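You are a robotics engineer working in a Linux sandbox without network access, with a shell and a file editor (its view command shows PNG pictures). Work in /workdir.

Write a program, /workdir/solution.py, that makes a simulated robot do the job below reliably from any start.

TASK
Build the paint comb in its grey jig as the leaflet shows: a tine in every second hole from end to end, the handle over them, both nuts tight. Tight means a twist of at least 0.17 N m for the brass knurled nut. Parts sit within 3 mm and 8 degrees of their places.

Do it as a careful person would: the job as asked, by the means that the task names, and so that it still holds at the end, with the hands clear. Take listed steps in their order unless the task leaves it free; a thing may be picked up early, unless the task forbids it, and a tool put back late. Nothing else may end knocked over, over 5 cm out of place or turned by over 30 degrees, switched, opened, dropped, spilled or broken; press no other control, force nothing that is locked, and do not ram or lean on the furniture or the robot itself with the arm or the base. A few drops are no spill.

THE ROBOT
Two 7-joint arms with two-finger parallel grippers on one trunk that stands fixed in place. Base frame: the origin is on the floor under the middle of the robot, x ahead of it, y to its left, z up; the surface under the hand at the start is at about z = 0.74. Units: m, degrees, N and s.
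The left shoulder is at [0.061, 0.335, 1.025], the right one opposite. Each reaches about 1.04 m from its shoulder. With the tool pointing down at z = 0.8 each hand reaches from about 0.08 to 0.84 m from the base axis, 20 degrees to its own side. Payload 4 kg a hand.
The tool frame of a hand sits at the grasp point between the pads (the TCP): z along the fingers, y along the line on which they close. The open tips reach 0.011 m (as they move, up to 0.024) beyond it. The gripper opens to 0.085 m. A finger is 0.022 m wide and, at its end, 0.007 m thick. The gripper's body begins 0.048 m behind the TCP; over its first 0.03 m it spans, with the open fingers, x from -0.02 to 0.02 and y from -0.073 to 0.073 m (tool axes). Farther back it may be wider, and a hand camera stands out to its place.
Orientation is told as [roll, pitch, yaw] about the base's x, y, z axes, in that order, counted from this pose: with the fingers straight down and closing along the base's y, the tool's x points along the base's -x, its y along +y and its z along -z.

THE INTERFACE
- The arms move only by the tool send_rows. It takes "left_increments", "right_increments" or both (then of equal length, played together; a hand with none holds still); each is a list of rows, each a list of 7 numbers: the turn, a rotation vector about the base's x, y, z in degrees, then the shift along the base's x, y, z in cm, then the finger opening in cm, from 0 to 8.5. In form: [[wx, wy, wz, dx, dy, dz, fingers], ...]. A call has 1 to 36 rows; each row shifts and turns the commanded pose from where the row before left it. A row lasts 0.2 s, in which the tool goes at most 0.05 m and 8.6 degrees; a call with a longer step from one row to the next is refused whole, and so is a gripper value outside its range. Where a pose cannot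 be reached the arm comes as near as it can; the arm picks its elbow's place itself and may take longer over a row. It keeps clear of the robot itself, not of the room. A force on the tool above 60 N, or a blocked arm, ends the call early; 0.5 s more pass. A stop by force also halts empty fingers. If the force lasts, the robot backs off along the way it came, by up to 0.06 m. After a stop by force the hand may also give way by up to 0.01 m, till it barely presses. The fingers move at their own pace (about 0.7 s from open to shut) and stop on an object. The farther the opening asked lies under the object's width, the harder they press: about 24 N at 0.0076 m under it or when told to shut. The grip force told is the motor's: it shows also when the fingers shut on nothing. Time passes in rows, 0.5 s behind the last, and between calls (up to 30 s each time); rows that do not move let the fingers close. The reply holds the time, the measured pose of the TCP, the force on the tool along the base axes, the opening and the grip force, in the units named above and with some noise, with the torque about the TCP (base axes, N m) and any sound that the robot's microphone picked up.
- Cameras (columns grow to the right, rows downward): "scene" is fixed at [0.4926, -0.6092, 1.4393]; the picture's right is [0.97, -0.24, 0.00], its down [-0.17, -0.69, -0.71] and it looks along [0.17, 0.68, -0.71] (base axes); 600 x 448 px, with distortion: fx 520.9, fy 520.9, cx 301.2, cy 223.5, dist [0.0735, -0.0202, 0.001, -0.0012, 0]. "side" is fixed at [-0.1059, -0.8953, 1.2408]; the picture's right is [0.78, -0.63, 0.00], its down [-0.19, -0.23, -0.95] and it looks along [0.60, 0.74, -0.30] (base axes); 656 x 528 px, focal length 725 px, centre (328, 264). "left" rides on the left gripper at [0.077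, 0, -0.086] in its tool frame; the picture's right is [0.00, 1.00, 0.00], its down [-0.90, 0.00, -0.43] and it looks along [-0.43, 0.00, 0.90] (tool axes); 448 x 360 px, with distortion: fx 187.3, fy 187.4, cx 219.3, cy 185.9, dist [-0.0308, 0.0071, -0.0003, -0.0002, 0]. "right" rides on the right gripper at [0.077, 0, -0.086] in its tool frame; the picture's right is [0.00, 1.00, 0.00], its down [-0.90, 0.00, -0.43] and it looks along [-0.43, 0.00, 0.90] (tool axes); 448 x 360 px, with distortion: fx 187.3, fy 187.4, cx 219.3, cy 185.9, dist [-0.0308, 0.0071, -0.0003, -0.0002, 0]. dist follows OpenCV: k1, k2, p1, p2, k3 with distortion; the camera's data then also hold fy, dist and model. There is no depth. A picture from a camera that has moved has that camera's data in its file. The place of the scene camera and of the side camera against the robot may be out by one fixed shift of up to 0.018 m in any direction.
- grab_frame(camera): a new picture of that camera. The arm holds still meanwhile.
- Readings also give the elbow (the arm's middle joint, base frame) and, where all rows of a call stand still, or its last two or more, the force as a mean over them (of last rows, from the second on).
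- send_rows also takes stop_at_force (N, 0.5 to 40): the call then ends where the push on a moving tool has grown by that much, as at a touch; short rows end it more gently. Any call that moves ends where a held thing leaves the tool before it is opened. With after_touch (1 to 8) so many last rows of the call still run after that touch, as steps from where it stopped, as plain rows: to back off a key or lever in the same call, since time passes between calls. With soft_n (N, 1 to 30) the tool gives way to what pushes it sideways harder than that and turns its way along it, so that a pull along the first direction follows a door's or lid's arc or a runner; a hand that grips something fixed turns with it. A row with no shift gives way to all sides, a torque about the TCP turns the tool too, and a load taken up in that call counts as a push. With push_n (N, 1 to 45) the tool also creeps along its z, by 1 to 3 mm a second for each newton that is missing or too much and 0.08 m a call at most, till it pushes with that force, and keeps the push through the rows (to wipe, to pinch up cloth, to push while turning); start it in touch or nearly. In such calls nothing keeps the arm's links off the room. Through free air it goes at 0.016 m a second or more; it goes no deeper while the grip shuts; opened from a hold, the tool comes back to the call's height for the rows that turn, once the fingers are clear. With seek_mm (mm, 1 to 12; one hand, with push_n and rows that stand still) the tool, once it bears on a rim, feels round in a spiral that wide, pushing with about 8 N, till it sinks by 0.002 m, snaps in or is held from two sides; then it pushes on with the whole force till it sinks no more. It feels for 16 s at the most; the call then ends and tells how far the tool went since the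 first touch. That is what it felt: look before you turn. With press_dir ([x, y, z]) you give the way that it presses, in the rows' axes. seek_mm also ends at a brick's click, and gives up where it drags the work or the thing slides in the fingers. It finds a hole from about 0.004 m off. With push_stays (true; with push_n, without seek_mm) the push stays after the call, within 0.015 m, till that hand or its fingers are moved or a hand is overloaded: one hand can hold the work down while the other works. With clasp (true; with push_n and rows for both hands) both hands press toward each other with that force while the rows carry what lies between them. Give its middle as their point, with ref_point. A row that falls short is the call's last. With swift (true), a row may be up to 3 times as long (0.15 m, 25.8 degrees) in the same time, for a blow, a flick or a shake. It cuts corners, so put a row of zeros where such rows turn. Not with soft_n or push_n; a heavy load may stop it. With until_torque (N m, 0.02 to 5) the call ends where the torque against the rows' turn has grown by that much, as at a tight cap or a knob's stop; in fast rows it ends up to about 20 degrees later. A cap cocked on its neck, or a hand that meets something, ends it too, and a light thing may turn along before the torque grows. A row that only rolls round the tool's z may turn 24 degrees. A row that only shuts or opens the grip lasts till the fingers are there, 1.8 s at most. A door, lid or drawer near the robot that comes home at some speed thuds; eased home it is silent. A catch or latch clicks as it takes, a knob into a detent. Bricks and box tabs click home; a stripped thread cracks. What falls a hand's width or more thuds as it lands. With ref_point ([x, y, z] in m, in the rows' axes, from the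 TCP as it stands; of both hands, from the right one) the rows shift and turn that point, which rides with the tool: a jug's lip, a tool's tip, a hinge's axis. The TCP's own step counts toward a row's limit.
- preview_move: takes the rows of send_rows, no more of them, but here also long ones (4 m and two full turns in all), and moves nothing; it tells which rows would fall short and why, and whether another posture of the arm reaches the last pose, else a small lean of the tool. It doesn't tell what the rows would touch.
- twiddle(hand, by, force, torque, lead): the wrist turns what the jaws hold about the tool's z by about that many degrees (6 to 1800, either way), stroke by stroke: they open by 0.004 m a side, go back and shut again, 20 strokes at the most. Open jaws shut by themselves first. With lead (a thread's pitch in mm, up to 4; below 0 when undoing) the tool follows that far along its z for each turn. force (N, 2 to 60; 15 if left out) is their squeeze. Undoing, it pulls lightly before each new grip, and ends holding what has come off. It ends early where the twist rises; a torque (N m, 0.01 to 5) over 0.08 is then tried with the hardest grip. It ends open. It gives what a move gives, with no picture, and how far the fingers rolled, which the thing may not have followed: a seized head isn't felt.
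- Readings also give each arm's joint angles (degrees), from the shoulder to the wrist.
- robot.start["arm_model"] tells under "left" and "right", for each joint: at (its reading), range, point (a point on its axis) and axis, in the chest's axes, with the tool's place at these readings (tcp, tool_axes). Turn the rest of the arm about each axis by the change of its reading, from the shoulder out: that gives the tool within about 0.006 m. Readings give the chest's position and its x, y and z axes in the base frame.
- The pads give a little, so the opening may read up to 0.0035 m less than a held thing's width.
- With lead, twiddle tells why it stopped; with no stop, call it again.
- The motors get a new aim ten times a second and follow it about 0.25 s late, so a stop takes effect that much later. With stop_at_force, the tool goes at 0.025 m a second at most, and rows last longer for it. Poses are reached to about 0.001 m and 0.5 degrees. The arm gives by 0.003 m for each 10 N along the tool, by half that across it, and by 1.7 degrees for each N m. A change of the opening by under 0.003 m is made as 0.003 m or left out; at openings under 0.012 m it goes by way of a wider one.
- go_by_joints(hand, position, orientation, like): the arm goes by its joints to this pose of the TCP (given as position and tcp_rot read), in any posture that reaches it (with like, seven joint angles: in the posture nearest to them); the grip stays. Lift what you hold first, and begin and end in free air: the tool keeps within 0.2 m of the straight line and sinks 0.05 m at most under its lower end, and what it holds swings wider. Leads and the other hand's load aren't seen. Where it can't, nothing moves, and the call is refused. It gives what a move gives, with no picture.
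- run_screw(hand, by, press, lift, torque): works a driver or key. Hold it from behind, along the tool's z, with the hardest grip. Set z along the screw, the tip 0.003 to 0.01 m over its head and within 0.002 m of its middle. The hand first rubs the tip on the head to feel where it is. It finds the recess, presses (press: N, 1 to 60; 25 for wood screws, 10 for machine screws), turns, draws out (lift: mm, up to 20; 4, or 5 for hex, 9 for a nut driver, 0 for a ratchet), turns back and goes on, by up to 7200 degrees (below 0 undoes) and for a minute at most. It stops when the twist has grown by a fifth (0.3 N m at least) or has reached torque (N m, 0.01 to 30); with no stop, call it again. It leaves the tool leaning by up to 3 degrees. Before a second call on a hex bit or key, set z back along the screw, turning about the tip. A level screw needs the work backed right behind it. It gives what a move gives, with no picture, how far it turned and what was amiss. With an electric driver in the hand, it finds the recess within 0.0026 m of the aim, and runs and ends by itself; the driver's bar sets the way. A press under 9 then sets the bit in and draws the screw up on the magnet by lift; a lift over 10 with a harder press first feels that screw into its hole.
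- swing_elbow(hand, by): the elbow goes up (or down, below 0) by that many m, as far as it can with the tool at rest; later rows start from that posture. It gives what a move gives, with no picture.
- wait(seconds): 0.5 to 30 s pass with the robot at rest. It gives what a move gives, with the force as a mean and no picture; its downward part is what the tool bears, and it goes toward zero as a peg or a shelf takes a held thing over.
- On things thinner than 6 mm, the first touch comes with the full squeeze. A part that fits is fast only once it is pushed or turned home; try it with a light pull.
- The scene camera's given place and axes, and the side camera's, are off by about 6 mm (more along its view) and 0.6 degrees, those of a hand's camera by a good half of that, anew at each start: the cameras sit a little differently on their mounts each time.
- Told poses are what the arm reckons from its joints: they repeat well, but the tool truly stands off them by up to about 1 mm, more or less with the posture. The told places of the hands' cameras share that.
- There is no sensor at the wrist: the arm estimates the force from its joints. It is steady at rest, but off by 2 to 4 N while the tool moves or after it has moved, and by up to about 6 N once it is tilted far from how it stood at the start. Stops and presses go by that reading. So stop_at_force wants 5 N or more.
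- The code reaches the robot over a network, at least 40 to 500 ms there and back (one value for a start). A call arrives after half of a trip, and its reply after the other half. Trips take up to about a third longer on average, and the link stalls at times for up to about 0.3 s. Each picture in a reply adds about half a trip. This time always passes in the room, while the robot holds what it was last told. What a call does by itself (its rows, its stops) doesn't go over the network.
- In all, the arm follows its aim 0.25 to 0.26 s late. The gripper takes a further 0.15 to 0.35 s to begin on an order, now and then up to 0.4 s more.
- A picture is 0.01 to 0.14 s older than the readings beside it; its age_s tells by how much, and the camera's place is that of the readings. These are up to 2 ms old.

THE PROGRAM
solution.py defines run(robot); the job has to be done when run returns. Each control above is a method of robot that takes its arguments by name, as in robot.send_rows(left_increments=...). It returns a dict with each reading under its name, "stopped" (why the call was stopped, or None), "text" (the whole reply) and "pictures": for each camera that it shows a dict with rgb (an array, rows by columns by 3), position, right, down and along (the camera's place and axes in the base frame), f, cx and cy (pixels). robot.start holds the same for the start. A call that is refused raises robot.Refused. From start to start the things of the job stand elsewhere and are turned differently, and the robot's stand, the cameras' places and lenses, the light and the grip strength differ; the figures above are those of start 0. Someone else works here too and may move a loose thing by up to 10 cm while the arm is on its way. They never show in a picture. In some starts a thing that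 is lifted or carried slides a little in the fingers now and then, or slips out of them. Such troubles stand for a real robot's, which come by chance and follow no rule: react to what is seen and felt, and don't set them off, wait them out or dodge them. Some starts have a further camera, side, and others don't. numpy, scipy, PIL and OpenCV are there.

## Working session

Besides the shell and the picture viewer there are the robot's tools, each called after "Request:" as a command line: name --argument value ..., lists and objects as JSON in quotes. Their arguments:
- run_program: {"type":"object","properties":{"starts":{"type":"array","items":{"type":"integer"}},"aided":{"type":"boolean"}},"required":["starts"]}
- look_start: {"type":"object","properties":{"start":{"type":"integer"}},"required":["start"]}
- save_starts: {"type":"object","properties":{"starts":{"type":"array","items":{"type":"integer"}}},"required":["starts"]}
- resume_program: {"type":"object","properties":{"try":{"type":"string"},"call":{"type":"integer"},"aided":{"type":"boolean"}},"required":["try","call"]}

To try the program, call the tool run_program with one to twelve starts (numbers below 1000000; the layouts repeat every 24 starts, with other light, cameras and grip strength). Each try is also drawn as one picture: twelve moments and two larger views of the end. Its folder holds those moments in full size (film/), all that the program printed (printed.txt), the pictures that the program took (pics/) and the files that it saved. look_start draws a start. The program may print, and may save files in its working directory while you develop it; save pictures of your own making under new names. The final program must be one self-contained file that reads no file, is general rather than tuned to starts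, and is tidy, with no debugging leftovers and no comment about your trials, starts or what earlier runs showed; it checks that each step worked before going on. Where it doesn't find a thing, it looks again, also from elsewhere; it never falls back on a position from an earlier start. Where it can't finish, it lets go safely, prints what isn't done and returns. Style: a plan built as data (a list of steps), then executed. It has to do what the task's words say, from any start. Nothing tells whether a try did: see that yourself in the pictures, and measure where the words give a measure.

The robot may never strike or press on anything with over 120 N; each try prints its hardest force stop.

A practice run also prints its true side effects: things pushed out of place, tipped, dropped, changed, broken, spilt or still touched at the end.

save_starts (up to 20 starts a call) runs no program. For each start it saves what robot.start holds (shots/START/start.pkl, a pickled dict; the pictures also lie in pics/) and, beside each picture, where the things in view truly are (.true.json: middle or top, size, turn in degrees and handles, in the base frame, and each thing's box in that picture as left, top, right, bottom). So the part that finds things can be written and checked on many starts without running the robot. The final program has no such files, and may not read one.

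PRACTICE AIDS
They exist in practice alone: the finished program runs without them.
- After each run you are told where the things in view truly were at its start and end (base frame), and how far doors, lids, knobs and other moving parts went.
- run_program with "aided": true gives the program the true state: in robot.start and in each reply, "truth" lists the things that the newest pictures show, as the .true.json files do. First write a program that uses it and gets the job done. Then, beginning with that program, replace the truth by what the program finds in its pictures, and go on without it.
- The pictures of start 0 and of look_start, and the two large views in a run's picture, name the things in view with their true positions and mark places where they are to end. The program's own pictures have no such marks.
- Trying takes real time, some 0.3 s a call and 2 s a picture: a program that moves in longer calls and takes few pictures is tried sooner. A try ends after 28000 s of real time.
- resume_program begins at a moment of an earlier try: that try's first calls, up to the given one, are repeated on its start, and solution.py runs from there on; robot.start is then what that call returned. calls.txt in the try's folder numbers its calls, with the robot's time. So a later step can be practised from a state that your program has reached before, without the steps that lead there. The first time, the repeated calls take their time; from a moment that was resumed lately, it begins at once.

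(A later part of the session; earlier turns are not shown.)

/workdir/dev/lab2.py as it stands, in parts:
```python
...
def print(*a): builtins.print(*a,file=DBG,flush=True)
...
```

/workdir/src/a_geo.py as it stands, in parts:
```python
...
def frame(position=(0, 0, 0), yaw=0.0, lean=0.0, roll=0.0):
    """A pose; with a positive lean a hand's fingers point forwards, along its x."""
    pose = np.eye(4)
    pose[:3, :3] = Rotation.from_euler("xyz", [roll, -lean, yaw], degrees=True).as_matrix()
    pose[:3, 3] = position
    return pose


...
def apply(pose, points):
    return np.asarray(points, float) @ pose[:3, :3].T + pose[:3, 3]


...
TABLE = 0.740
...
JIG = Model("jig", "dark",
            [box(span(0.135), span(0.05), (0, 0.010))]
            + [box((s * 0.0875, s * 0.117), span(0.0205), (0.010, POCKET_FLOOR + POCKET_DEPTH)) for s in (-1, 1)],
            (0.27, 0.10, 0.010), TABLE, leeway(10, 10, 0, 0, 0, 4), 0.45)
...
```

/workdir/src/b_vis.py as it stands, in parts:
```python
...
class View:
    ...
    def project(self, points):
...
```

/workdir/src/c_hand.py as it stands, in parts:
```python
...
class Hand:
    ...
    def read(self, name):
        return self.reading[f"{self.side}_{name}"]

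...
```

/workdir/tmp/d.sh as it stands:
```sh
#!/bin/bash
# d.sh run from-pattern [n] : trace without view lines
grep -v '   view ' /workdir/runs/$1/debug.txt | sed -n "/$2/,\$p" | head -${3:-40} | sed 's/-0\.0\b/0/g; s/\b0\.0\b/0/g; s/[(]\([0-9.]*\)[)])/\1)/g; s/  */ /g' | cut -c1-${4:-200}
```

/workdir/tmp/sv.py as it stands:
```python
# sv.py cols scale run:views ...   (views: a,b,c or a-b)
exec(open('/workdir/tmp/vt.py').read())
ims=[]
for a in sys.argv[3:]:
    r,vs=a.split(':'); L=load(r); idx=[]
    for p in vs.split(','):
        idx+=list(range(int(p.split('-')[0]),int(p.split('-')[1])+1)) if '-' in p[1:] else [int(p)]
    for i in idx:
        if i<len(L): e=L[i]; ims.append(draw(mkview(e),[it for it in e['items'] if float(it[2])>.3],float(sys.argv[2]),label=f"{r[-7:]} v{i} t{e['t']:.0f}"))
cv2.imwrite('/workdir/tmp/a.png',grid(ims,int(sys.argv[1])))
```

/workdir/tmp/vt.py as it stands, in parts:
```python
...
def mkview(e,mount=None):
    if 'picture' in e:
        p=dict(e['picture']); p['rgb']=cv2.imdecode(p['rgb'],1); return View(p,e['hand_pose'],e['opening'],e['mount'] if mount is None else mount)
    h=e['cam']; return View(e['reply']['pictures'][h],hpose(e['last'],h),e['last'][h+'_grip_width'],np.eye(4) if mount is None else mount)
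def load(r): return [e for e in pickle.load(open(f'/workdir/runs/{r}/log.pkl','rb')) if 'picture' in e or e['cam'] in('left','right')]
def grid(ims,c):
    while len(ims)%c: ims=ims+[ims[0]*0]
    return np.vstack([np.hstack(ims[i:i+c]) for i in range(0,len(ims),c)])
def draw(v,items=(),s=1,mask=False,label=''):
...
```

```bash
cd /workdir; tmp/d.sh 017_start1 'STEP 6' 28 230; echo; tmp/d.sh 017_start5 'STEP 6' 50 230
```

```text
 40.0 #23 STEP 6 lay the bar in the jig
 40.0 #23 plan bar (661.3 423.1 750.0|167.1 -0.7 0) 2.3 left (661.0 423.2 778.1|167.1 -0.7 0)
 45.2 #24 l 20 (660.9 423.2 869.9|167.0 -0.4 -0.1) e[-0.1 0.2 -0.1 0 0.1 -0.1] F [-0.86, 1.18, 0.16] Tz -0.08 w 0.0418 0.1 j7 22.5 
 45.2 #25 find bar [((661.4 423.4 750.5|167.0 -0.1 0), 0.98), ((731.5 407.2 750.3|167.0 -1.2 0), 0.73), ((592.0 439.4 749.2|167.0 0.8 0), 0.65)]
 47.2 #26 l 4 (660.5 423.4 824.3|167.0 -0.2 0) e[-0.5 0.4 0.3 0 -0.2 0] F [-0.83, 1.44, 0.37] Tz 0 w 0.0418 0 j7 22.5 
 50.3 #27 l 12 (660.8 423.2 778.4|167.0 -0.2 0) e[-0.2 0.2 -0.6 0 -0.2 0] F [-1.0, 1.2, 1.0] Tz 0.12 w 0.0418 0 j7 22.5 6 
 50.3 #28 at bar (661.3 423.1 750.5|167.1 -0.1 0) 0.97 off (-0.4 0 0.3|0.1 0.1 0)
 52.1 #29 l 1 (660.7 423.2 778.4|167.0 -0.2 0) e[-0.3 0.2 -0.6 0 -0.2 0] F [-1.3, 1.43, 1.2] Tz 0.09 w 0.0281 36.9 j7 22.5 
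 52.1 #30 held bar (0.2 0.1 -0.1|0 0.2 0) 1.0 abs (-0.3 0.1 -28.0|0.1 0.3 0)
 54.0 #31 l 4 (660.6 423.1 814.4|167.0 -0.2 0) e[-0.4 0.1 0.4 0 -0.2 0] F [-2.0, 1.6, -1.1] Tz -0.16 w 0.0281 36.4 j7 22.4 
 58.1 #32 l 17 (589.7 145.9 868.8|90.1 -0.7 0.2) e[-0.3 -0.1 -0.2 0.1 -0.2 0.2] F [-0.7, 1.06, -1.22] Tz 0.04 w 0.0281 36.4 j7 61.3 
 58.1 #33 held bar (1.7 -0.5 -2.1|0 0.8 0) 1.0 abs (1.4 -0.3 -30.1|0 1.1 0)
 58.1 #33 find jig [((678.9 133.4 740.0|90.0 0 0), 0.36), ((678.9 215.4 740.0|87.3 0 0), 0.32)]
 61.6 #34 l 12 (539.9 146.0 999.7|27.7 -0.2 0.1) e[-0.1 0 -0.3 0.2 -0.2 0.1] F [-1.13, 0.45, -0.33] Tz 0 w 0.0281 36.2 j7 116.2 
 61.6 #35 held bar (0.4 -0.1 0|0 0 0) 0.97 abs (1.8 -0.4 -30.1|0.1 1.1 0)
 61.6 #35 find jig [((704.6 18.2 740.0|1.3 0 0), 0.36), ((670.5 101.7 740.0|89.7 0 0), 0.35), ((604.6 15.7 740.0|1.3 0 0), 0.35)]
 64.3 #36 l 8 (590.1 361.1 1049.6|27.7 -0.2 0.1) e[0.1 1.1 -0.4 0.2 -0.2 0.1] F [-0.56, 1.28, -0.1] Tz -0.02 w 0.0281 36.2 j7 142.3 
 64.3 #37 held bar (0.3 0 0.1|0.1 0.2 0) 1.0 abs (2.0 -0.5 -30.0|0.1 1.2 0)
 64.3 #37 find jig [((678.7 150.9 740.0|90.1 0 0), 0.8), ((678.9 73.9 740.0|90.0 0 0), 0.6)]
 67.8 #38 l 12 (593.0 149.4 870.9|90.0 -0.9 0) e[0 0.4 -0.1 0 0.1 0] F [-1.07, 1.55, -1.14] Tz 0.06 w 0.0281 36.4 j7 61.7 
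 67.8 #39 held bar (-0.5 -0.2 0.1|0 -0.2 0) 1.0 abs (1.5 -0.7 -29.9|0.1 1.1 0)
 67.8 #39 find jig [((679.5 130.6 740.0|90.0 0 0), 0.44), ((679.5 218.7 740.0|87.8 0 0), 0.39)]
 71.3 #40 l 12 (543.5 149.3 999.8|27.7 -0.1 0) e[0.5 0.3 -0.2 0.2 -0.1 0] F [-0.45, 1.1, -1.18] Tz -0.06 w 0.0281 36.3 j7 116.5 
 71.3 #41 held bar (0.2 0.1 0.2|0 0 0) 1.0 abs (1.7 -0.6 -29.7|0.1 1.1 0)
 71.3 #41 find jig [((705.2 18.1 740.0|1.4 0 0), 0.36), ((677.0 97.5 740.0|82.7 0 0), 0.32), ((603.6 15.5 740.0|1.3 0 0), 0.36)]
 74.0 #42 l 8 (590.2 360.9 1049.5|27.8 -0.2 0) e[0.2 0.9 -0.5 0.3 -0.2 0] F [-1.44, 2.18, -0.74] Tz -0.1 w 0.0281 36.3 j7 142.1 
 74.0 #43 held bar (0.3 0.2 -0.6|0 0.1 0) 1.0 abs (2.0 -0.4 -30.3|0 1.2 0)
 74.0 #43 find jig [((678.6 151.0 740.0|90.1 0 0), 0.8), ((678.7 70.1 740.0|90.0 0 0), 0.62)]

 43.1 #23 STEP 6 lay the bar in the jig
 43.1 #23 plan bar (631.5 347.2 750.5|172.4 -1.0 0) 0.1 left (631.0 347.3 778.6|172.4 -1.0 0)
 48.5 #24 l 19 (632.1 346.8 869.6|172.5 -0.8 0) e[1.1 -0.2 -0.4 0 0.2 0] F [1.17, -0.25, -0.79] Tz -0.11 w 0.0422 0.1 j7 21.6 
 48.5 #25 find bar [((632.2 347.2 752.0|172.3 -0.1 0), 0.91), ((704.0 337.5 751.8|172.4 -0.2 0), 0.62), ((566.5 356.0 751.0|172.3 0.1 0), 0.54)]
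 50.7 #26 l 4 (632.6 346.7 823.7|172.5 0 0) e[0.6 -0.3 -1.3 0 0 0] F [1.41, -0.29, 0.02] Tz 0.15 w 0.0422 0.1 j7 23.0 
 53.9 #27 l 12 (632.7 346.8 778.4|172.5 0.1 0) e[0.7 -0.2 -1.6 0 0.1 0] F [1.6, -1.0, -0.1] Tz 0.07 w 0.0422 0 j7 23.8 6 
 53.9 #28 at bar (632.1 347.2 752.0|172.2 -0.1 0) 0.99 off (0.7 -0.3 1.7|-0.3 -0.2 0)
 55.9 #29 l 1 (633.1 346.6 779.1|172.5 0 0) e[1.1 -0.4 -0.9 0 0 0] F [2.22, -1.04, 0] Tz 0.12 w 0.0281 21.9 j7 23.7 
 55.9 #30 held bar (0.5 0.7 -0.7|0.1 0.1 0) 1.0 abs (1.6 0.7 -27.8|-0.2 0 0)
 58.0 #31 l 4 (632.4 346.7 814.4|172.5 0 0) e[0.4 -0.3 -0.6 0 0 0] F [-0.6, -0.9, -3.1] Tz -0.24 w 0.0281 21.5 j7 22.8 
 61.4 #32 l 13 (691.5 141.7 867.8|166.0 -0.1 0) e[0.5 -0.3 -1.2 0 -0.1 0] F [1.26, -1.6, -1.93] Tz 0 w 0.0281 21.5 j7 5.4 
 61.4 #33 held bar (0.6 -0.1 -7.0|0.1 0.5 0) 0.97 abs (2.2 0.7 -34.8|0 0.5 0)
 61.4 #33 find jig [((692.1 56.6 740.0|166.3 0 0), 0.56), ((591.5 81.1 740.0|167.9 0 0), 0.37)]
 64.2 #34 l 7 (714.3 138.9 874.3|166.4 -0.5 0) e[0.3 -0.1 -1.7 -0.1 0 0] F [0.51, -1.09, -0.89] Tz -0.12 w 0.0281 21.8 j7 4.3 
 64.2 #35 held bar (0.4 -0.3 0.9|0.1 0 0) 0.97 abs (2.6 0.4 -33.9|0 0.5 0)
 64.2 #35 find jig [((710.6 52.7 740.0|166.5 0 0), 0.37)]
 69.8 #36 l 21 (665.3 138.5 998.9|27.7 0.1 0) e[1.3 -0.5 -1.1 0.2 0.1 0] F [-0.25, -1.02, -1.49] Tz -0.12 w 0.0281 21.6 j7 134.4 
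 69.8 #37 held bar (-0.4 -0.6 -0.9|0 -0.3 0) 1.0 abs (2.3 -0.2 -34.8|0 0.2 0)
 69.8 #37 find jig [((708.6 8.3 740.0|0 0 0), 0.45)]
 72.8 #38 l 8 (591.1 359.7 1049.2|27.7 0.1 0) e[1.1 -0.3 -0.8 0.2 0.1 0] F [-0.06, -1.47, -0.62] Tz -0.13 w 0.0281 22.1 j7 155.1 
 72.8 #39 held bar (0.3 -0.5 -0.2|0 0.3 0) 0.99 abs (2.6 -0.7 -34.9|0 0.5 0)
 72.8 #39 find jig [((668.5 61.5 740.0|166.2 0 0), 0.67), ((793.7 100.1 740.0|90.2 0 0), 0.37), ((793.4 182.8 740.0|90.1 0 0), 0.32)]
 78.4 #40 l 21 (692.0 141.1 873.9|165.8 -0.6 0.1) e[1.0 -1.9 -2.1 -0.2 -0.1 0.1] F [1.39, -1.56, -1.3] Tz -0.21 w 0.0281 21.6 j7 8.0 
 78.4 #41 held bar (0.2 1.2 0.2|0 0 0) 0.97 abs (2.8 0.5 -34.7|0 0.5 0)
 78.4 #41 find jig [((691.5 57.0 740.0|166.3 0 0), 0.53), ((778.5 33.7 740.0|164.3 0 0), 0.35), ((587.0 82.5 740.0|167.1 0 0), 0.39)]
 81.2 #42 l 7 (714.4 138.0 875.6|166.3 -0.5 -0.2) e[0.4 -1.0 -0.4 -0.2 0 -0.2] F [0.36, -0.31, -1.92] Tz -0.13 w 0.0281 21.2 j7 6.0 
 81.2 #43 held bar (-0.2 0 0.1|0 0 0) 0.97 abs (2.6 0.5 -34.6|0 0.5 0)
 81.2 #43 find jig [((709.9 52.2 740.0|166.1 0 0), 0.33), ((792.4 29.0 740.0|163.5 0 0), 0.32)]
 86.4 #44 l 21 (665.4 137.2 999.4|27.4 0 -0.1) e[1.4 -1.8 -0.6 -0.1 0 -0.1] F [0.79, -0.76, -1.11] Tz -0.05 w 0.0179 0 j7 136.4 [stopped in row 21 (left hand): the held thing left the tool; the commanded pose is now the measured o
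 86.4 #44 SETBACK lay the bar in the jig the bar slipped out of the fingers
 89.0 #45 l 9 (590.2 360.9 1050.1|27.5 0.2 -0.1) e[0.2 0.9 0.1 0 0.2 -0.1] F [-0.09, -0.67, -0.54] Tz -0.13 w 0.0851 0 j7 157.7 
 89.0 #46 find bar [((693.2 125.2 751.2|28.1 -3.6 -0.1), 0.96), ((737.3 152.1 752.9|30.4 -0.6 0), 0.65), ((620.3 85.2 756.1|31.0 0.5 0), 0.5)]
 89.0 #46 plan bar (693.2 125.2 751.2|28.1 -3.6 -0.1) 0.9 left (694.7 126.1 779.3|-151.9 3.6 0.1)
 95.6 #47 l 26 (696.1 127.3 869.2|-152.1 3.5 -0.3) e[1.1 1.3 -0.8 -0.1 0 -0.3] F [1.12, -1.48, 0.41] Tz 0.01 w 0.0426 0 j7 -33.3 
 95.6 #48 find bar [((693.2 126.8 751.8|27.6 -4.3 0), 0.98), ((627.4 92.0 756.8|27.7 -2.6 0.1), 0.6), ((756.8 159.9 747.8|27.7 -3.2 0), 0.69)]
 97.8 #49 l 4 (695.8 129.7 824.0|-152.7 4.2 -0.1) e[0.8 1.7 -1.0 -0.2 -0.3 -0.1] F [1.37, -0.49, 1.24] Tz -0.08 w 0.0426 0.1 j7 -30.6 
 99.2 #50 l 3 (694.7 127.5 824.5|-152.7 4.2 -0.1) e[-0.3 -0.5 -0.5 -0.2 -0.3 -0.1] F [0.93, 1.53, -0.03] Tz -0.1 w 0.0426 0.1 j7 -30.7 
 102.4 #51 l 12 (695.2 127.4 779.3|-152.7 4.2 -0.1) e[0.2 -0.6 -0.7 -0.2 -0.3 -0.1] F [-0.2, -0.3, 0.5] Tz -0.1 w 0.0426 0.1 j7 -29.8 6 
 102.4 #52 at bar (693.4 126.8 751.8|27.6 -4.3 0) 0.99 off (-0.2 -0.3 0.6|0.3 0.1 0.1)
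 104.6 #53 l 1 (695.2 127.5 779.4|-152.7 4.2 -0.1) e[0.2 -0.5 -0.6 -0.2 -0.3 -0.1] F [-0.12, -0.15, 0.57] Tz -0.1 w 0.0289 22.9 j7 -29.8 
 104.6 #54 held bar (0 0.4 0|0 0.1 0) 0.99 abs (-0.1 0.4 -27.7|0.3 0.2 0.1)
 106.7 #55 l 4 (694.7 127.6 814.8|-152.7 4.2 -0.1) e[-0.3 -0.4 -0.2 -0.2 -0.3 -0.1] F [0.1, -1.0, -2.9] Tz -0.28 w 0.0289 23.0 j7 -30.8 
 109.9 #56 l 12 (711.8 139.6 867.6|166.1 0 -0.1) e[-0.2 -0.4 -1.4 0.1 0 -0.1] F [0.46, -0.72, -1.3] Tz 0.01 w 0.0289 21.7 j7 7.9 
 109.9 #57 held bar (0.2 -0.3 -0.6|0.1 0.4 0) 0.92 abs (0.1 0.1 -28.3|0.4 0.6 0.1)
 109.9 #57 find jig [((716.8 49.7 740.0|165.4 0 0), 0.34)]
 112.0 #58 l 21 (709.2 138.5 933.7|157.5 -0.2 0) e[47.2 -1.5 -66.3 130.0 -0.2 0] F [0.7, 0.2, -1.3] Tz -0.13 w 0.0182 0 j7 14.1 [heard: thud, stopped in row 4 (left hand): the held thing left the tool; the commanded pose is now th
 112.0 #58 SETBACK lay the bar in the jig the bar slipped out of the fingers
 116.4 #59 l 18 (659.4 138.8 999.0|27.7 0 0) e[0.4 -0.2 -1.0 0.2 0 0] F [0.46, -1.71, -0.37] Tz 0.04 w 0.0847 0.1 j7 137.3 
 116.4 #60 find bar [((726.6 177.7 681.5|173.5 2.0 0), 0.52)]
 119.5 #61 l 8 (590.5 359.7 1049.2|27.7 0 -0.1) e[0.5 -0.3 -0.8 0.2 0 -0.1] F [0.85, -0.29, -0.39] Tz -0.07 w 0.0847 0 j7 159.0 
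```

```bash
cd /workdir && python tmp/sv.py 4 0.9 017_start1:14,15 017_start0:14,15 017_start3:14,15 017_start5:14,15
```

```text
(no output)
```

View /workdir/tmp/a.png

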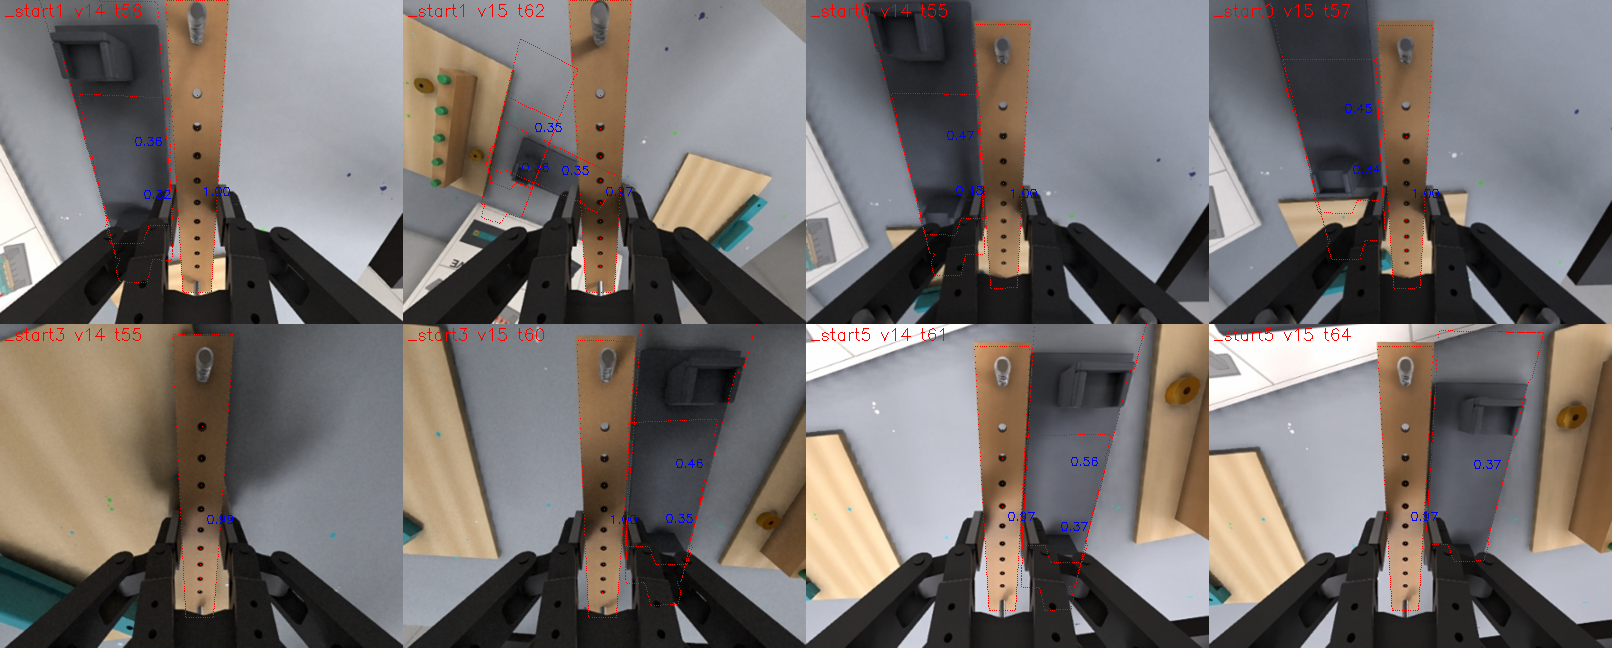

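```bash
cd /workdir && cat > tmp/t1.py <<'E'
exec(open('/workdir/tmp/vt.py').read())
for r in ['005_start1','007_start1']:
    L=load(r); print(r,len(L))
    print(' | '.join(f"{i} {e.get('tag',e.get('name',''))} {e['cam'][0]} z{e['last'][e['cam']+'_position'][2]:.3f} w{e['last'][e['cam']+'_grip_width']*1e3:.0f}" for i,e in enumerate(L)))
print(L[0].keys())
E
python tmp/t1.py; tmp/d.sh 017_start0 'slipped' 30 200; grep -n 'left the' runs/017_start0/debug.txt | cut -c1-150; grep -m1 'w 0.028' runs/017_start3/debug.txt;  grep -m1 'w 0.028' runs/017_start0/debug.txt
```

```text
005_start1 45
0 fingers l z0.900 w85 | 1 fingers l z0.900 w60 | 2 fingers l z0.900 w40 | 3 fingers l z0.900 w25 | 4 fingers l z0.900 w13 | 5 fingers l z0.900 w0 | 6 bar l z0.830 w85 | 7 bar l z0.830 w85 | 8 bar l z0.830 w85 | 9 bar l z0.829 w85 | 10 bar l z0.830 w85 | 11 bar l z0.830 w85 | 12 bar l z0.830 w85 | 13 bar l z0.830 w85 | 14 bar l z0.880 w85 | 15 bar l z0.829 w85 | 16 bar l z0.820 w85 | 17 bar l z0.831 w85 | 18 bar l z0.900 w85 | 19 handle l z0.840 w85 | 20 handle l z0.829 w85 | 21 handle l z0.841 w85 | 22 handle l z0.830 w85 | 23 handle l z0.831 w85 | 24 jig l z0.825 w85 | 25 jig l z0.825 w85 | 26 jig l z0.825 w85 | 27 jig l z0.826 w85 | 28 jig l z0.825 w85 | 29 jig l z0.825 w85 | 30 jig l z0.826 w85 | 31 jig l z0.824 w85 | 32 jig l z0.826 w85 | 33 jig l z0.826 w85 | 34 jig l z0.824 w85 | 35 tine l z0.840 w85 | 36 tine l z0.840 w85 | 37 tine l z0.839 w85 | 38 tine l z0.841 w85 | 39 tine l z0.850 w30 | 40 tine l z0.823 w30 | 41 tineheld l z0.823 w13 | 42 tineheld l z0.888 w13 | 43 tineheld l z0.900 w13 | 44 tineside r z0.860 w85
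007_start1 18
0 barheld l z0.846 w28 | 1 barover l z0.840 w28 | 2 barin l z0.819 w28 | 3 bardone l z0.879 w40 | 4 tineover l z0.889 w13 | 5 tinein0 l z0.871 w13 | 6 tinein1 l z0.871 w13 | 7 tinein2 l z0.873 w13 | 8 tinein3 l z0.872 w13 | 9 tinedone l z0.942 w22 | 10 handleheld l z0.898 w18 | 11 handleover l z0.895 w18 | 12 handlein l z0.887 w18 | 13 handledone l z0.937 w30 | 14 nutheld r z0.806 w14 | 15 nutover l z0.874 w15 | 16 nuton l z0.853 w15 | 17 nutturned l z0.854 w13
dict_keys(['tag', 'cam', 'reply', 'last'])
 116.0 #75 SETBACK lay the bar in the jig the bar slipped out of the fingers
 118.2 #76 l 8 (477.3 69.1 999.6|27.7 0.2 -0.3) e[-0.7 0.1 -0.4 0.2 0.2 -0.3] F [-0.69, -1.36, -1.96] Tz -0.09 w 0.0853 0.1 j7 117.3 
 118.2 #77 find bar [((546.8 57.1 705.6|79.1 1.1 0), 0.75), ((560.3 133.9 711.5|79.2 2.1 0), 0.58), ((536.0 3.5 705.9|78.2 -1.5 0), 0.5)]
 118.2 #77 plan bar (546.8 57.1 705.6|79.1 1.1 0) inf None None
 118.2 #77 SETBACK lay the bar in the jig the bar is out of reach
 121.1 #78 l 10 (590.2 360.6 1049.1|27.6 0.2 0.3) e[0.2 0.6 -0.9 0.1 0.2 0.3] F [-0.19, -0.1, -0.79] Tz 0.12 w 0.0853 0 j7 154.5 
 121.1 #79 find bar [((533.5 55.6 725.9|77.9 -2.5 0), 1.0), ((547.0 113.2 722.1|78.8 0.6 0), 0.67)]
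 121.1 #79 plan bar (533.5 55.6 725.9|77.9 -2.5 0) 11.4 left (533.8 56.8 754.0|77.9 -2.5 0)
 124.6 #80 l 13 (534.5 57.1 870.2|77.9 -2.3 0.4) e[0.5 0.1 0.2 -0.1 0.2 0.4] F [-0.52, -1.17, -1.3] Tz 0.2 w 0.0416 0 j7 78.0 
 124.6 #81 find bar [((533.6 65.4 739.4|78.6 -0.2 0), 0.99), ((546.6 129.8 738.4|78.6 -0.5 0), 0.61), ((518.6 -8.2 739.0|78.4 0.5 0), 0.6)]
 126.2 #82 l 4 (534.5 65.7 813.2|78.5 -0.1 0.6) e[0.5 -0.3 0.2 0 -0.1 0.6] F [0.25, -0.47, -0.62] Tz -0.17 w 0.0416 0.1 j7 76.7 
 129.2 #83 l 12 (534.4 65.5 768.0|78.5 -0.1 0.6) e[0.4 -0.5 0 0 -0.1 0.6] F [-0.3, -0.3, -0.4] Tz 0.02 w 0.0416 0.1 j7 78.1 6 
 129.2 #84 at bar (533.3 65.9 739.4|78.6 -0.2 0) 1.0 off (0.2 1.1 -0.5|0.1 -0.1 -0.6)
 130.6 #85 l 3 (533.5 66.3 768.1|78.5 -0.1 0.6) e[0.5 0.3 0.1 0 -0.1 0.6] F [-0.54, -0.06, -0.4] Tz 0.06 w 0.0416 0.2 j7 78.1 
 131.8 #86 l 1 (533.5 66.3 768.0|78.5 -0.1 0.6) e[0.5 0.3 0 0 -0.1 0.6] F [-0.6, -0.02, -0.44] Tz 0.04 w 0.0281 23.3 j7 78.1 
 131.8 #87 held bar (0.2 0.5 -0.3|-0.1 0.2 0) 1.0 abs (-0.2 0.5 -28.9|0 0.1 -0.6)
 133.4 #88 l 4 (534.2 66.5 803.4|78.5 -0.1 0.6) e[1.2 0.5 0.4 0 -0.1 0.6] F [-0.6, 0, -1.1] Tz -0.08 w 0.0281 23.9 j7 77.5 
 134.8 #89 l 4 (544.1 69.5 870.3|90.0 0.3 1.0) e[1.1 -0.5 0.3 0 0.3 0.5] F [-0.08, -0.07, -1.41] Tz -0.02 w 0.0281 23.7 j7 67.4 
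 134.8 #90 held bar (1.4 0.1 -1.6|-0.2 0.8 0) 1.0 abs (1.2 0.6 -30.5|-0.2 0.9 -0.6)
 134.8 #90 find jig [((627.2 50.2 740.0|90.0 0 0), 0.38), ((627.3 131.5 740.0|88.8 0 0), 0.42)]
 138.0 #91 l 12 (493.7 70.0 1000.3|27.3 0.2 0.6) e[0.7 0 0.3 -0.2 0.2 0.6] F [0.99, 0.33, -1.24] Tz -0.03 w 0.0281 23.6 j7 119.2 
 138.0 #92 held bar (-0.2 -0.5 0.2|0.1 -0.3 0) 0.97 abs (1.0 0.1 -30.3|-0.1 0.6 -0.6)
 138.0 #92 find jig [((652.3 -78.1 740.0|175.4 0 0), 0.38), ((624.5 10.1 740.0|84.5 0 0), 0.45)]
 141.2 #93 l 11 (540.8 17.0 870.4|84.4 -0.3 1.0) e[0.8 0 -0.6 -0.1 0.2 0.5] F [0.29, -0.22, -2.08] Tz -0.12 w 0.0281 23.6 j7 67.8 
 141.2 #94 held bar (-0.4 0.4 0.3|0 0.3 0) 1.0 abs (0.6 0.5 -30.1|-0.1 0.9 -0.6)
 141.2 #94 find jig [((622.9 10.1 740.0|85.6 0 0), 0.45)]
 143.1 #95 l 5 (624.8 10.2 850.7|85.8 -0.6 0.8) e[0.8 0.2 -0.3 -0.2 0.4 0.3] F [-0.24, -0.86, -1.44] Tz -0.15 w 0.0281 24.1 j7 68.8 
 144.3 #96 l 3 (624.7 10.1 850.8|85.8 -0.6 0.8) e[0.7 0.1 -0.2 -0.2 0.4 0.3] F [-0.8, -1.01, -1.71] Tz -0.15 w 0.0281 23.4 j7 68.8 
 145.5 #97 l 3 (624.2 10.0 839.1|85.8 -0.6 0.8) e[0.2 0 0.1 -0.2 0.4 0.3] F [0.05, -0.67, -0.83] Tz -0.03 w 0.0281 23.8 j7 68.8 
 145.5 #98 held bar (-1.0 0.5 1.1|0.1 -0.9 0) 1.0 abs (-0.4 1.1 -28.9|0 0 -0.6)
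149: 116.0 #75    l 12 (527.7 69.4 952.9|70.0 -0.3 -0.1) e[35.7 0.4 -47.1 42.5 -0.3 -0.1] F [-0.2, -0.8, -1.5] Tz -0.22 w 0.018 0.0 j7 83.0  [heard: t
  55.3 #32    l 1 (611.4 321.7 777.6|168.6 -0.4 -0.2) e[-0.6 0.7 -0.4 0.1 0.1 -0.2] F [-0.4, -1.03, 1.83] Tz 0.04 w 0.0281 36.5 j7 26.0  
  48.7 #30    l 1 (577.9 227.7 776.4|-173.1 0.1 0.1) e[0.9 0.7 -0.6 -0.1 0.1 0.1] F [-0.06, -0.56, -0.91] Tz 0.06 w 0.0281 24.0 j7 3.6  
```

```bash
cd /workdir && cat > tmp/t1.py <<'E'
exec(open('/workdir/tmp/vt.py').read())
L=load('007_start1'); M=load('005_start1')
ims=[draw(mkview(e),[],0.95,label=e['tag']) for e in [L[i] for i in (1,2,4,9,10,11,13,15)]+[M[i] for i in (42,19,26,30)]]
cv2.imwrite('tmp/a.png',grid(ims,4))
E
python tmp/t1.py
```

```text
(no output)
```

View /workdir/tmp/a.png

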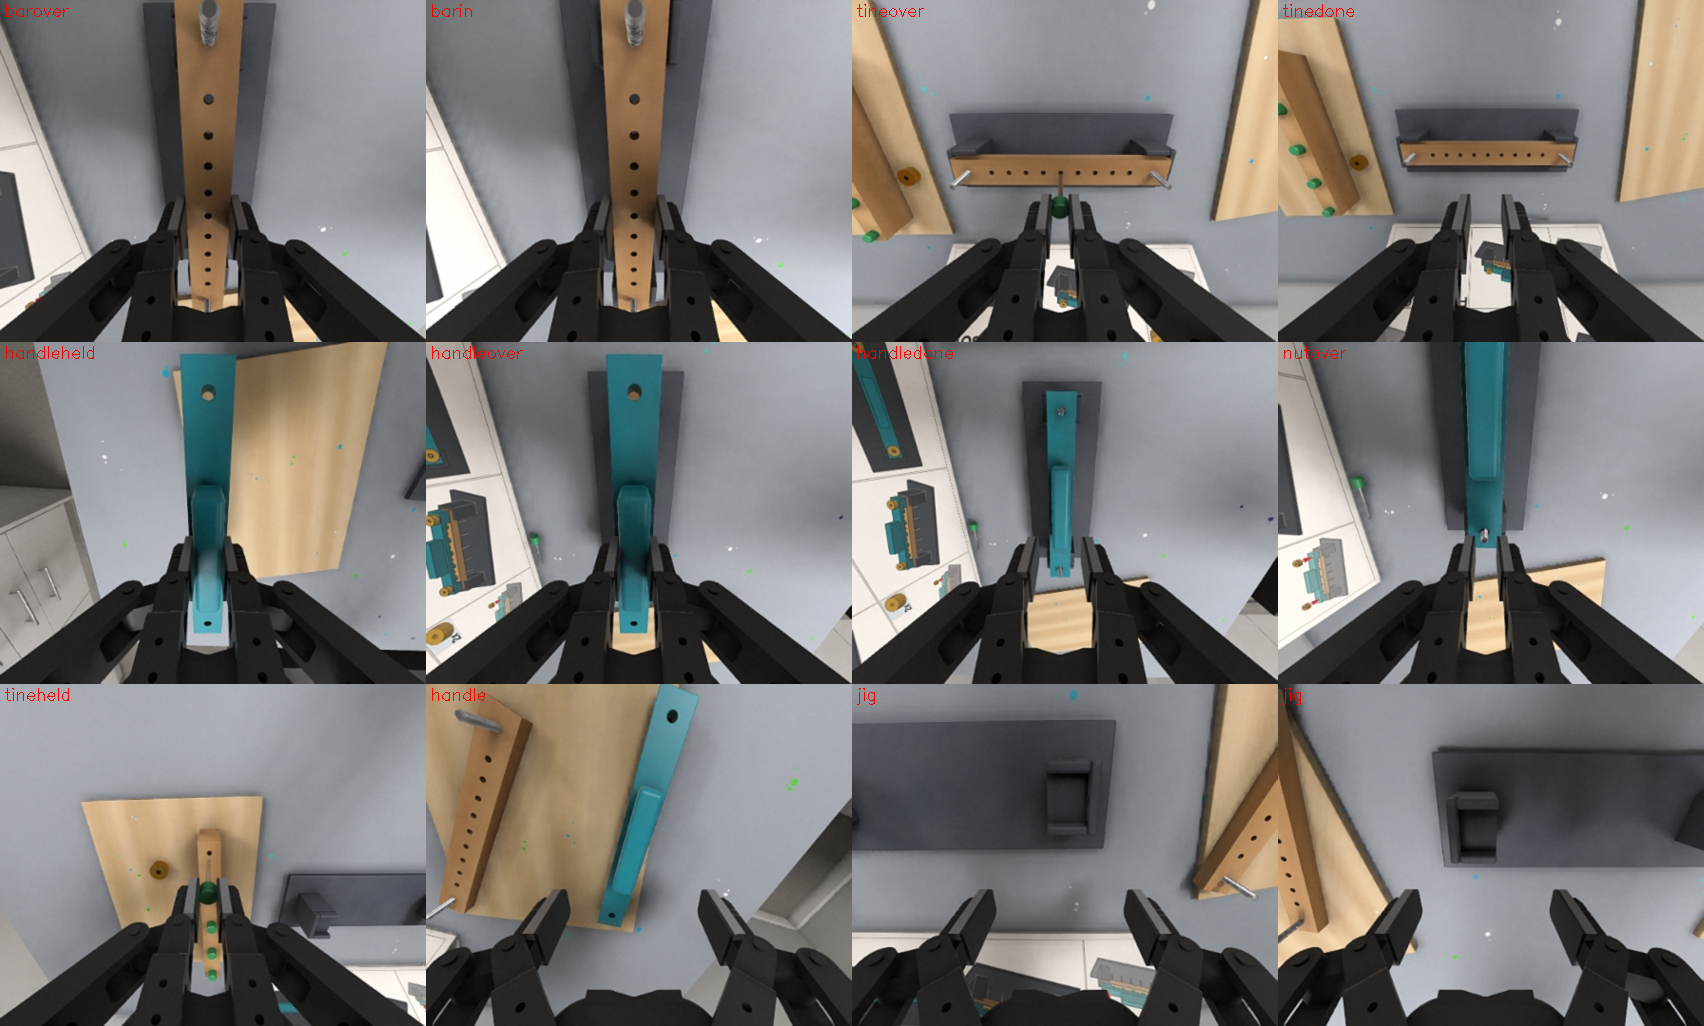

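```bash
cd /workdir && cat > tmp/t1.py <<'E'
exec(open('/workdir/tmp/vt.py').read())
L=load('016_start0')
for i in (6,16,28):
    print(i,[t for t in (L[i]['truth'] or []) if 'jig' in t['name']])
L=load('017_start5')
for t in L[-3]['truth']: print(t)
L=load('007_start1')
for t in L[-3]['reply']['truth']:
    if 'tine' in t['name']: print(t)
E
python tmp/t1.py | cut -c1-420
```

```text
6 [{'name': 'grey comb jig', 'centre': [0.628, 0.05, 0.77], 'size': [0.27, 0.1, 0.061], 'yaw': -90.0, 'tilt': 0, 'foot_top_z': [0.74, 0.801]}]
16 [{'name': 'grey comb jig', 'centre': [0.628, 0.05, 0.77], 'size': [0.27, 0.1, 0.061], 'yaw': -90.0, 'tilt': 0, 'foot_top_z': [0.74, 0.801]}]
28 [{'name': 'grey comb jig', 'centre': [0.628, 0.05, 0.77], 'size': [0.27, 0.1, 0.061], 'yaw': -90.0, 'tilt': 0, 'foot_top_z': [0.74, 0.801]}]
{'name': 'grey comb jig', 'centre': [0.668, 0.065, 0.77], 'size': [0.27, 0.1, 0.061], 'yaw': 166.0, 'tilt': 0, 'foot_top_z': [0.74, 0.801]}
{'name': 'drilled comb bar', 'centre': [0.724, 0.18, 0.754], 'size': [0.22, 0.028, 0.047], 'yaw': -7.0, 'tilt': 90, 'foot_top_z': [0.74, 0.768]}
{'name': 'green-headed tine', 'centre': [0.578, -0.105, 0.78], 'size': [0.013, 0.013, 0.059], 'yaw': -90.0, 'tilt': 0, 'foot_top_z': [0.751, 0.81]}
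{'name': 'green-headed tine', 'centre': [0.628, -0.105, 0.78], 'size': [0.013, 0.013, 0.059], 'yaw': -90.0, 'tilt': 0, 'foot_top_z': [0.751, 0.81]}
{'name': 'green-headed tine', 'centre': [0.678, -0.105, 0.78], 'size': [0.013, 0.013, 0.059], 'yaw': -90.0, 'tilt': 0, 'foot_top_z': [0.751, 0.81]}
{'name': 'green-headed tine', 'centre': [0.728, -0.105, 0.78], 'size': [0.013, 0.013, 0.059], 'yaw': -90.0, 'tilt': 0, 'foot_top_z': [0.751, 0.81]}
{'name': 'green-headed tine', 'centre': [0.778, -0.105, 0.78], 'size': [0.013, 0.013, 0.059], 'yaw': -90.0, 'tilt': 0, 'foot_top_z': [0.751, 0.81]}
{'name': 'teal comb handle', 'centre': [0.664, 0.543, 0.771], 'size': [0.22, 0.028, 0.045], 'yaw': 177.0, 'tilt': 0, 'foot_top_z': [0.749, 0.794]}
{'name': 'brass knurled nut', 'centre': [0.628, -0.195, 0.754], 'size': [0.025, 0.025, 0.011], 'yaw': -90.0, 'tilt': 0, 'foot_top_z': [0.749, 0.76]}
{'name': 'brass knurled nut', 'centre': [0.742, -0.064, 0.754], 'size': [0.025, 0.025, 0.011], 'yaw': -54.0, 'tilt': 0, 'foot_top_z': [0.749, 0.76]}
{'name': 'comb tine board', 'centre': [0.678, -0.15, 0.769], 'size': [0.22, 0.3, 0.059], 'yaw': -90.0, 'tilt': 0, 'foot_top_z': [0.74, 0.799]}
{'name': 'comb leaflet', 'centre': [0.943, 0.15, 0.873], 'size': [0.42, 0.193, 0.265], 'yaw': -90.0, 'tilt': 0, 'foot_top_z': [0.74, 1.005]}Traceback (most recent call last):
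  File "/workdir/tmp/t1.py", line 8, in <module>
    for t in L[-3]['reply']['truth']:
             ~~~~~~~~~~~~~~^^^^^^^^^
KeyError: 'truth'
```

```bash
cd /workdir && cat > tmp/t1.py <<'E'
exec(open('/workdir/tmp/vt.py').read())
ims=[]
for r,i,T in [('016_start0',16,(.628,.05,-90)),('017_start5',17,(.668,.065,166)),('017_start0',14,(.628,.05,-90)),('017_start3',15,(.624,.044,-173))]:
    L=load(r); v=mkview(L[i]); J=frame((T[0],T[1],TABLE),T[2]); c=v.project(apply(J,(0,0,.02)))
    im=draw(v,[(JIG,J)],2.5,label=r); d=cv2.resize((v.tints['dark']*255).astype(np.uint8),None,fx=2.5,fy=2.5)
    x,y=np.clip((c*2.5-(220,280)).astype(int),0,(1120-440,900-560))
    ims.append(np.vstack([im[y:y+560,x:x+440],cv2.cvtColor(d[y:y+560,x:x+440],8)]))
cv2.imwrite('tmp/a.png',np.hstack(ims))
E
python tmp/t1.py
```

```text
(no output)
```

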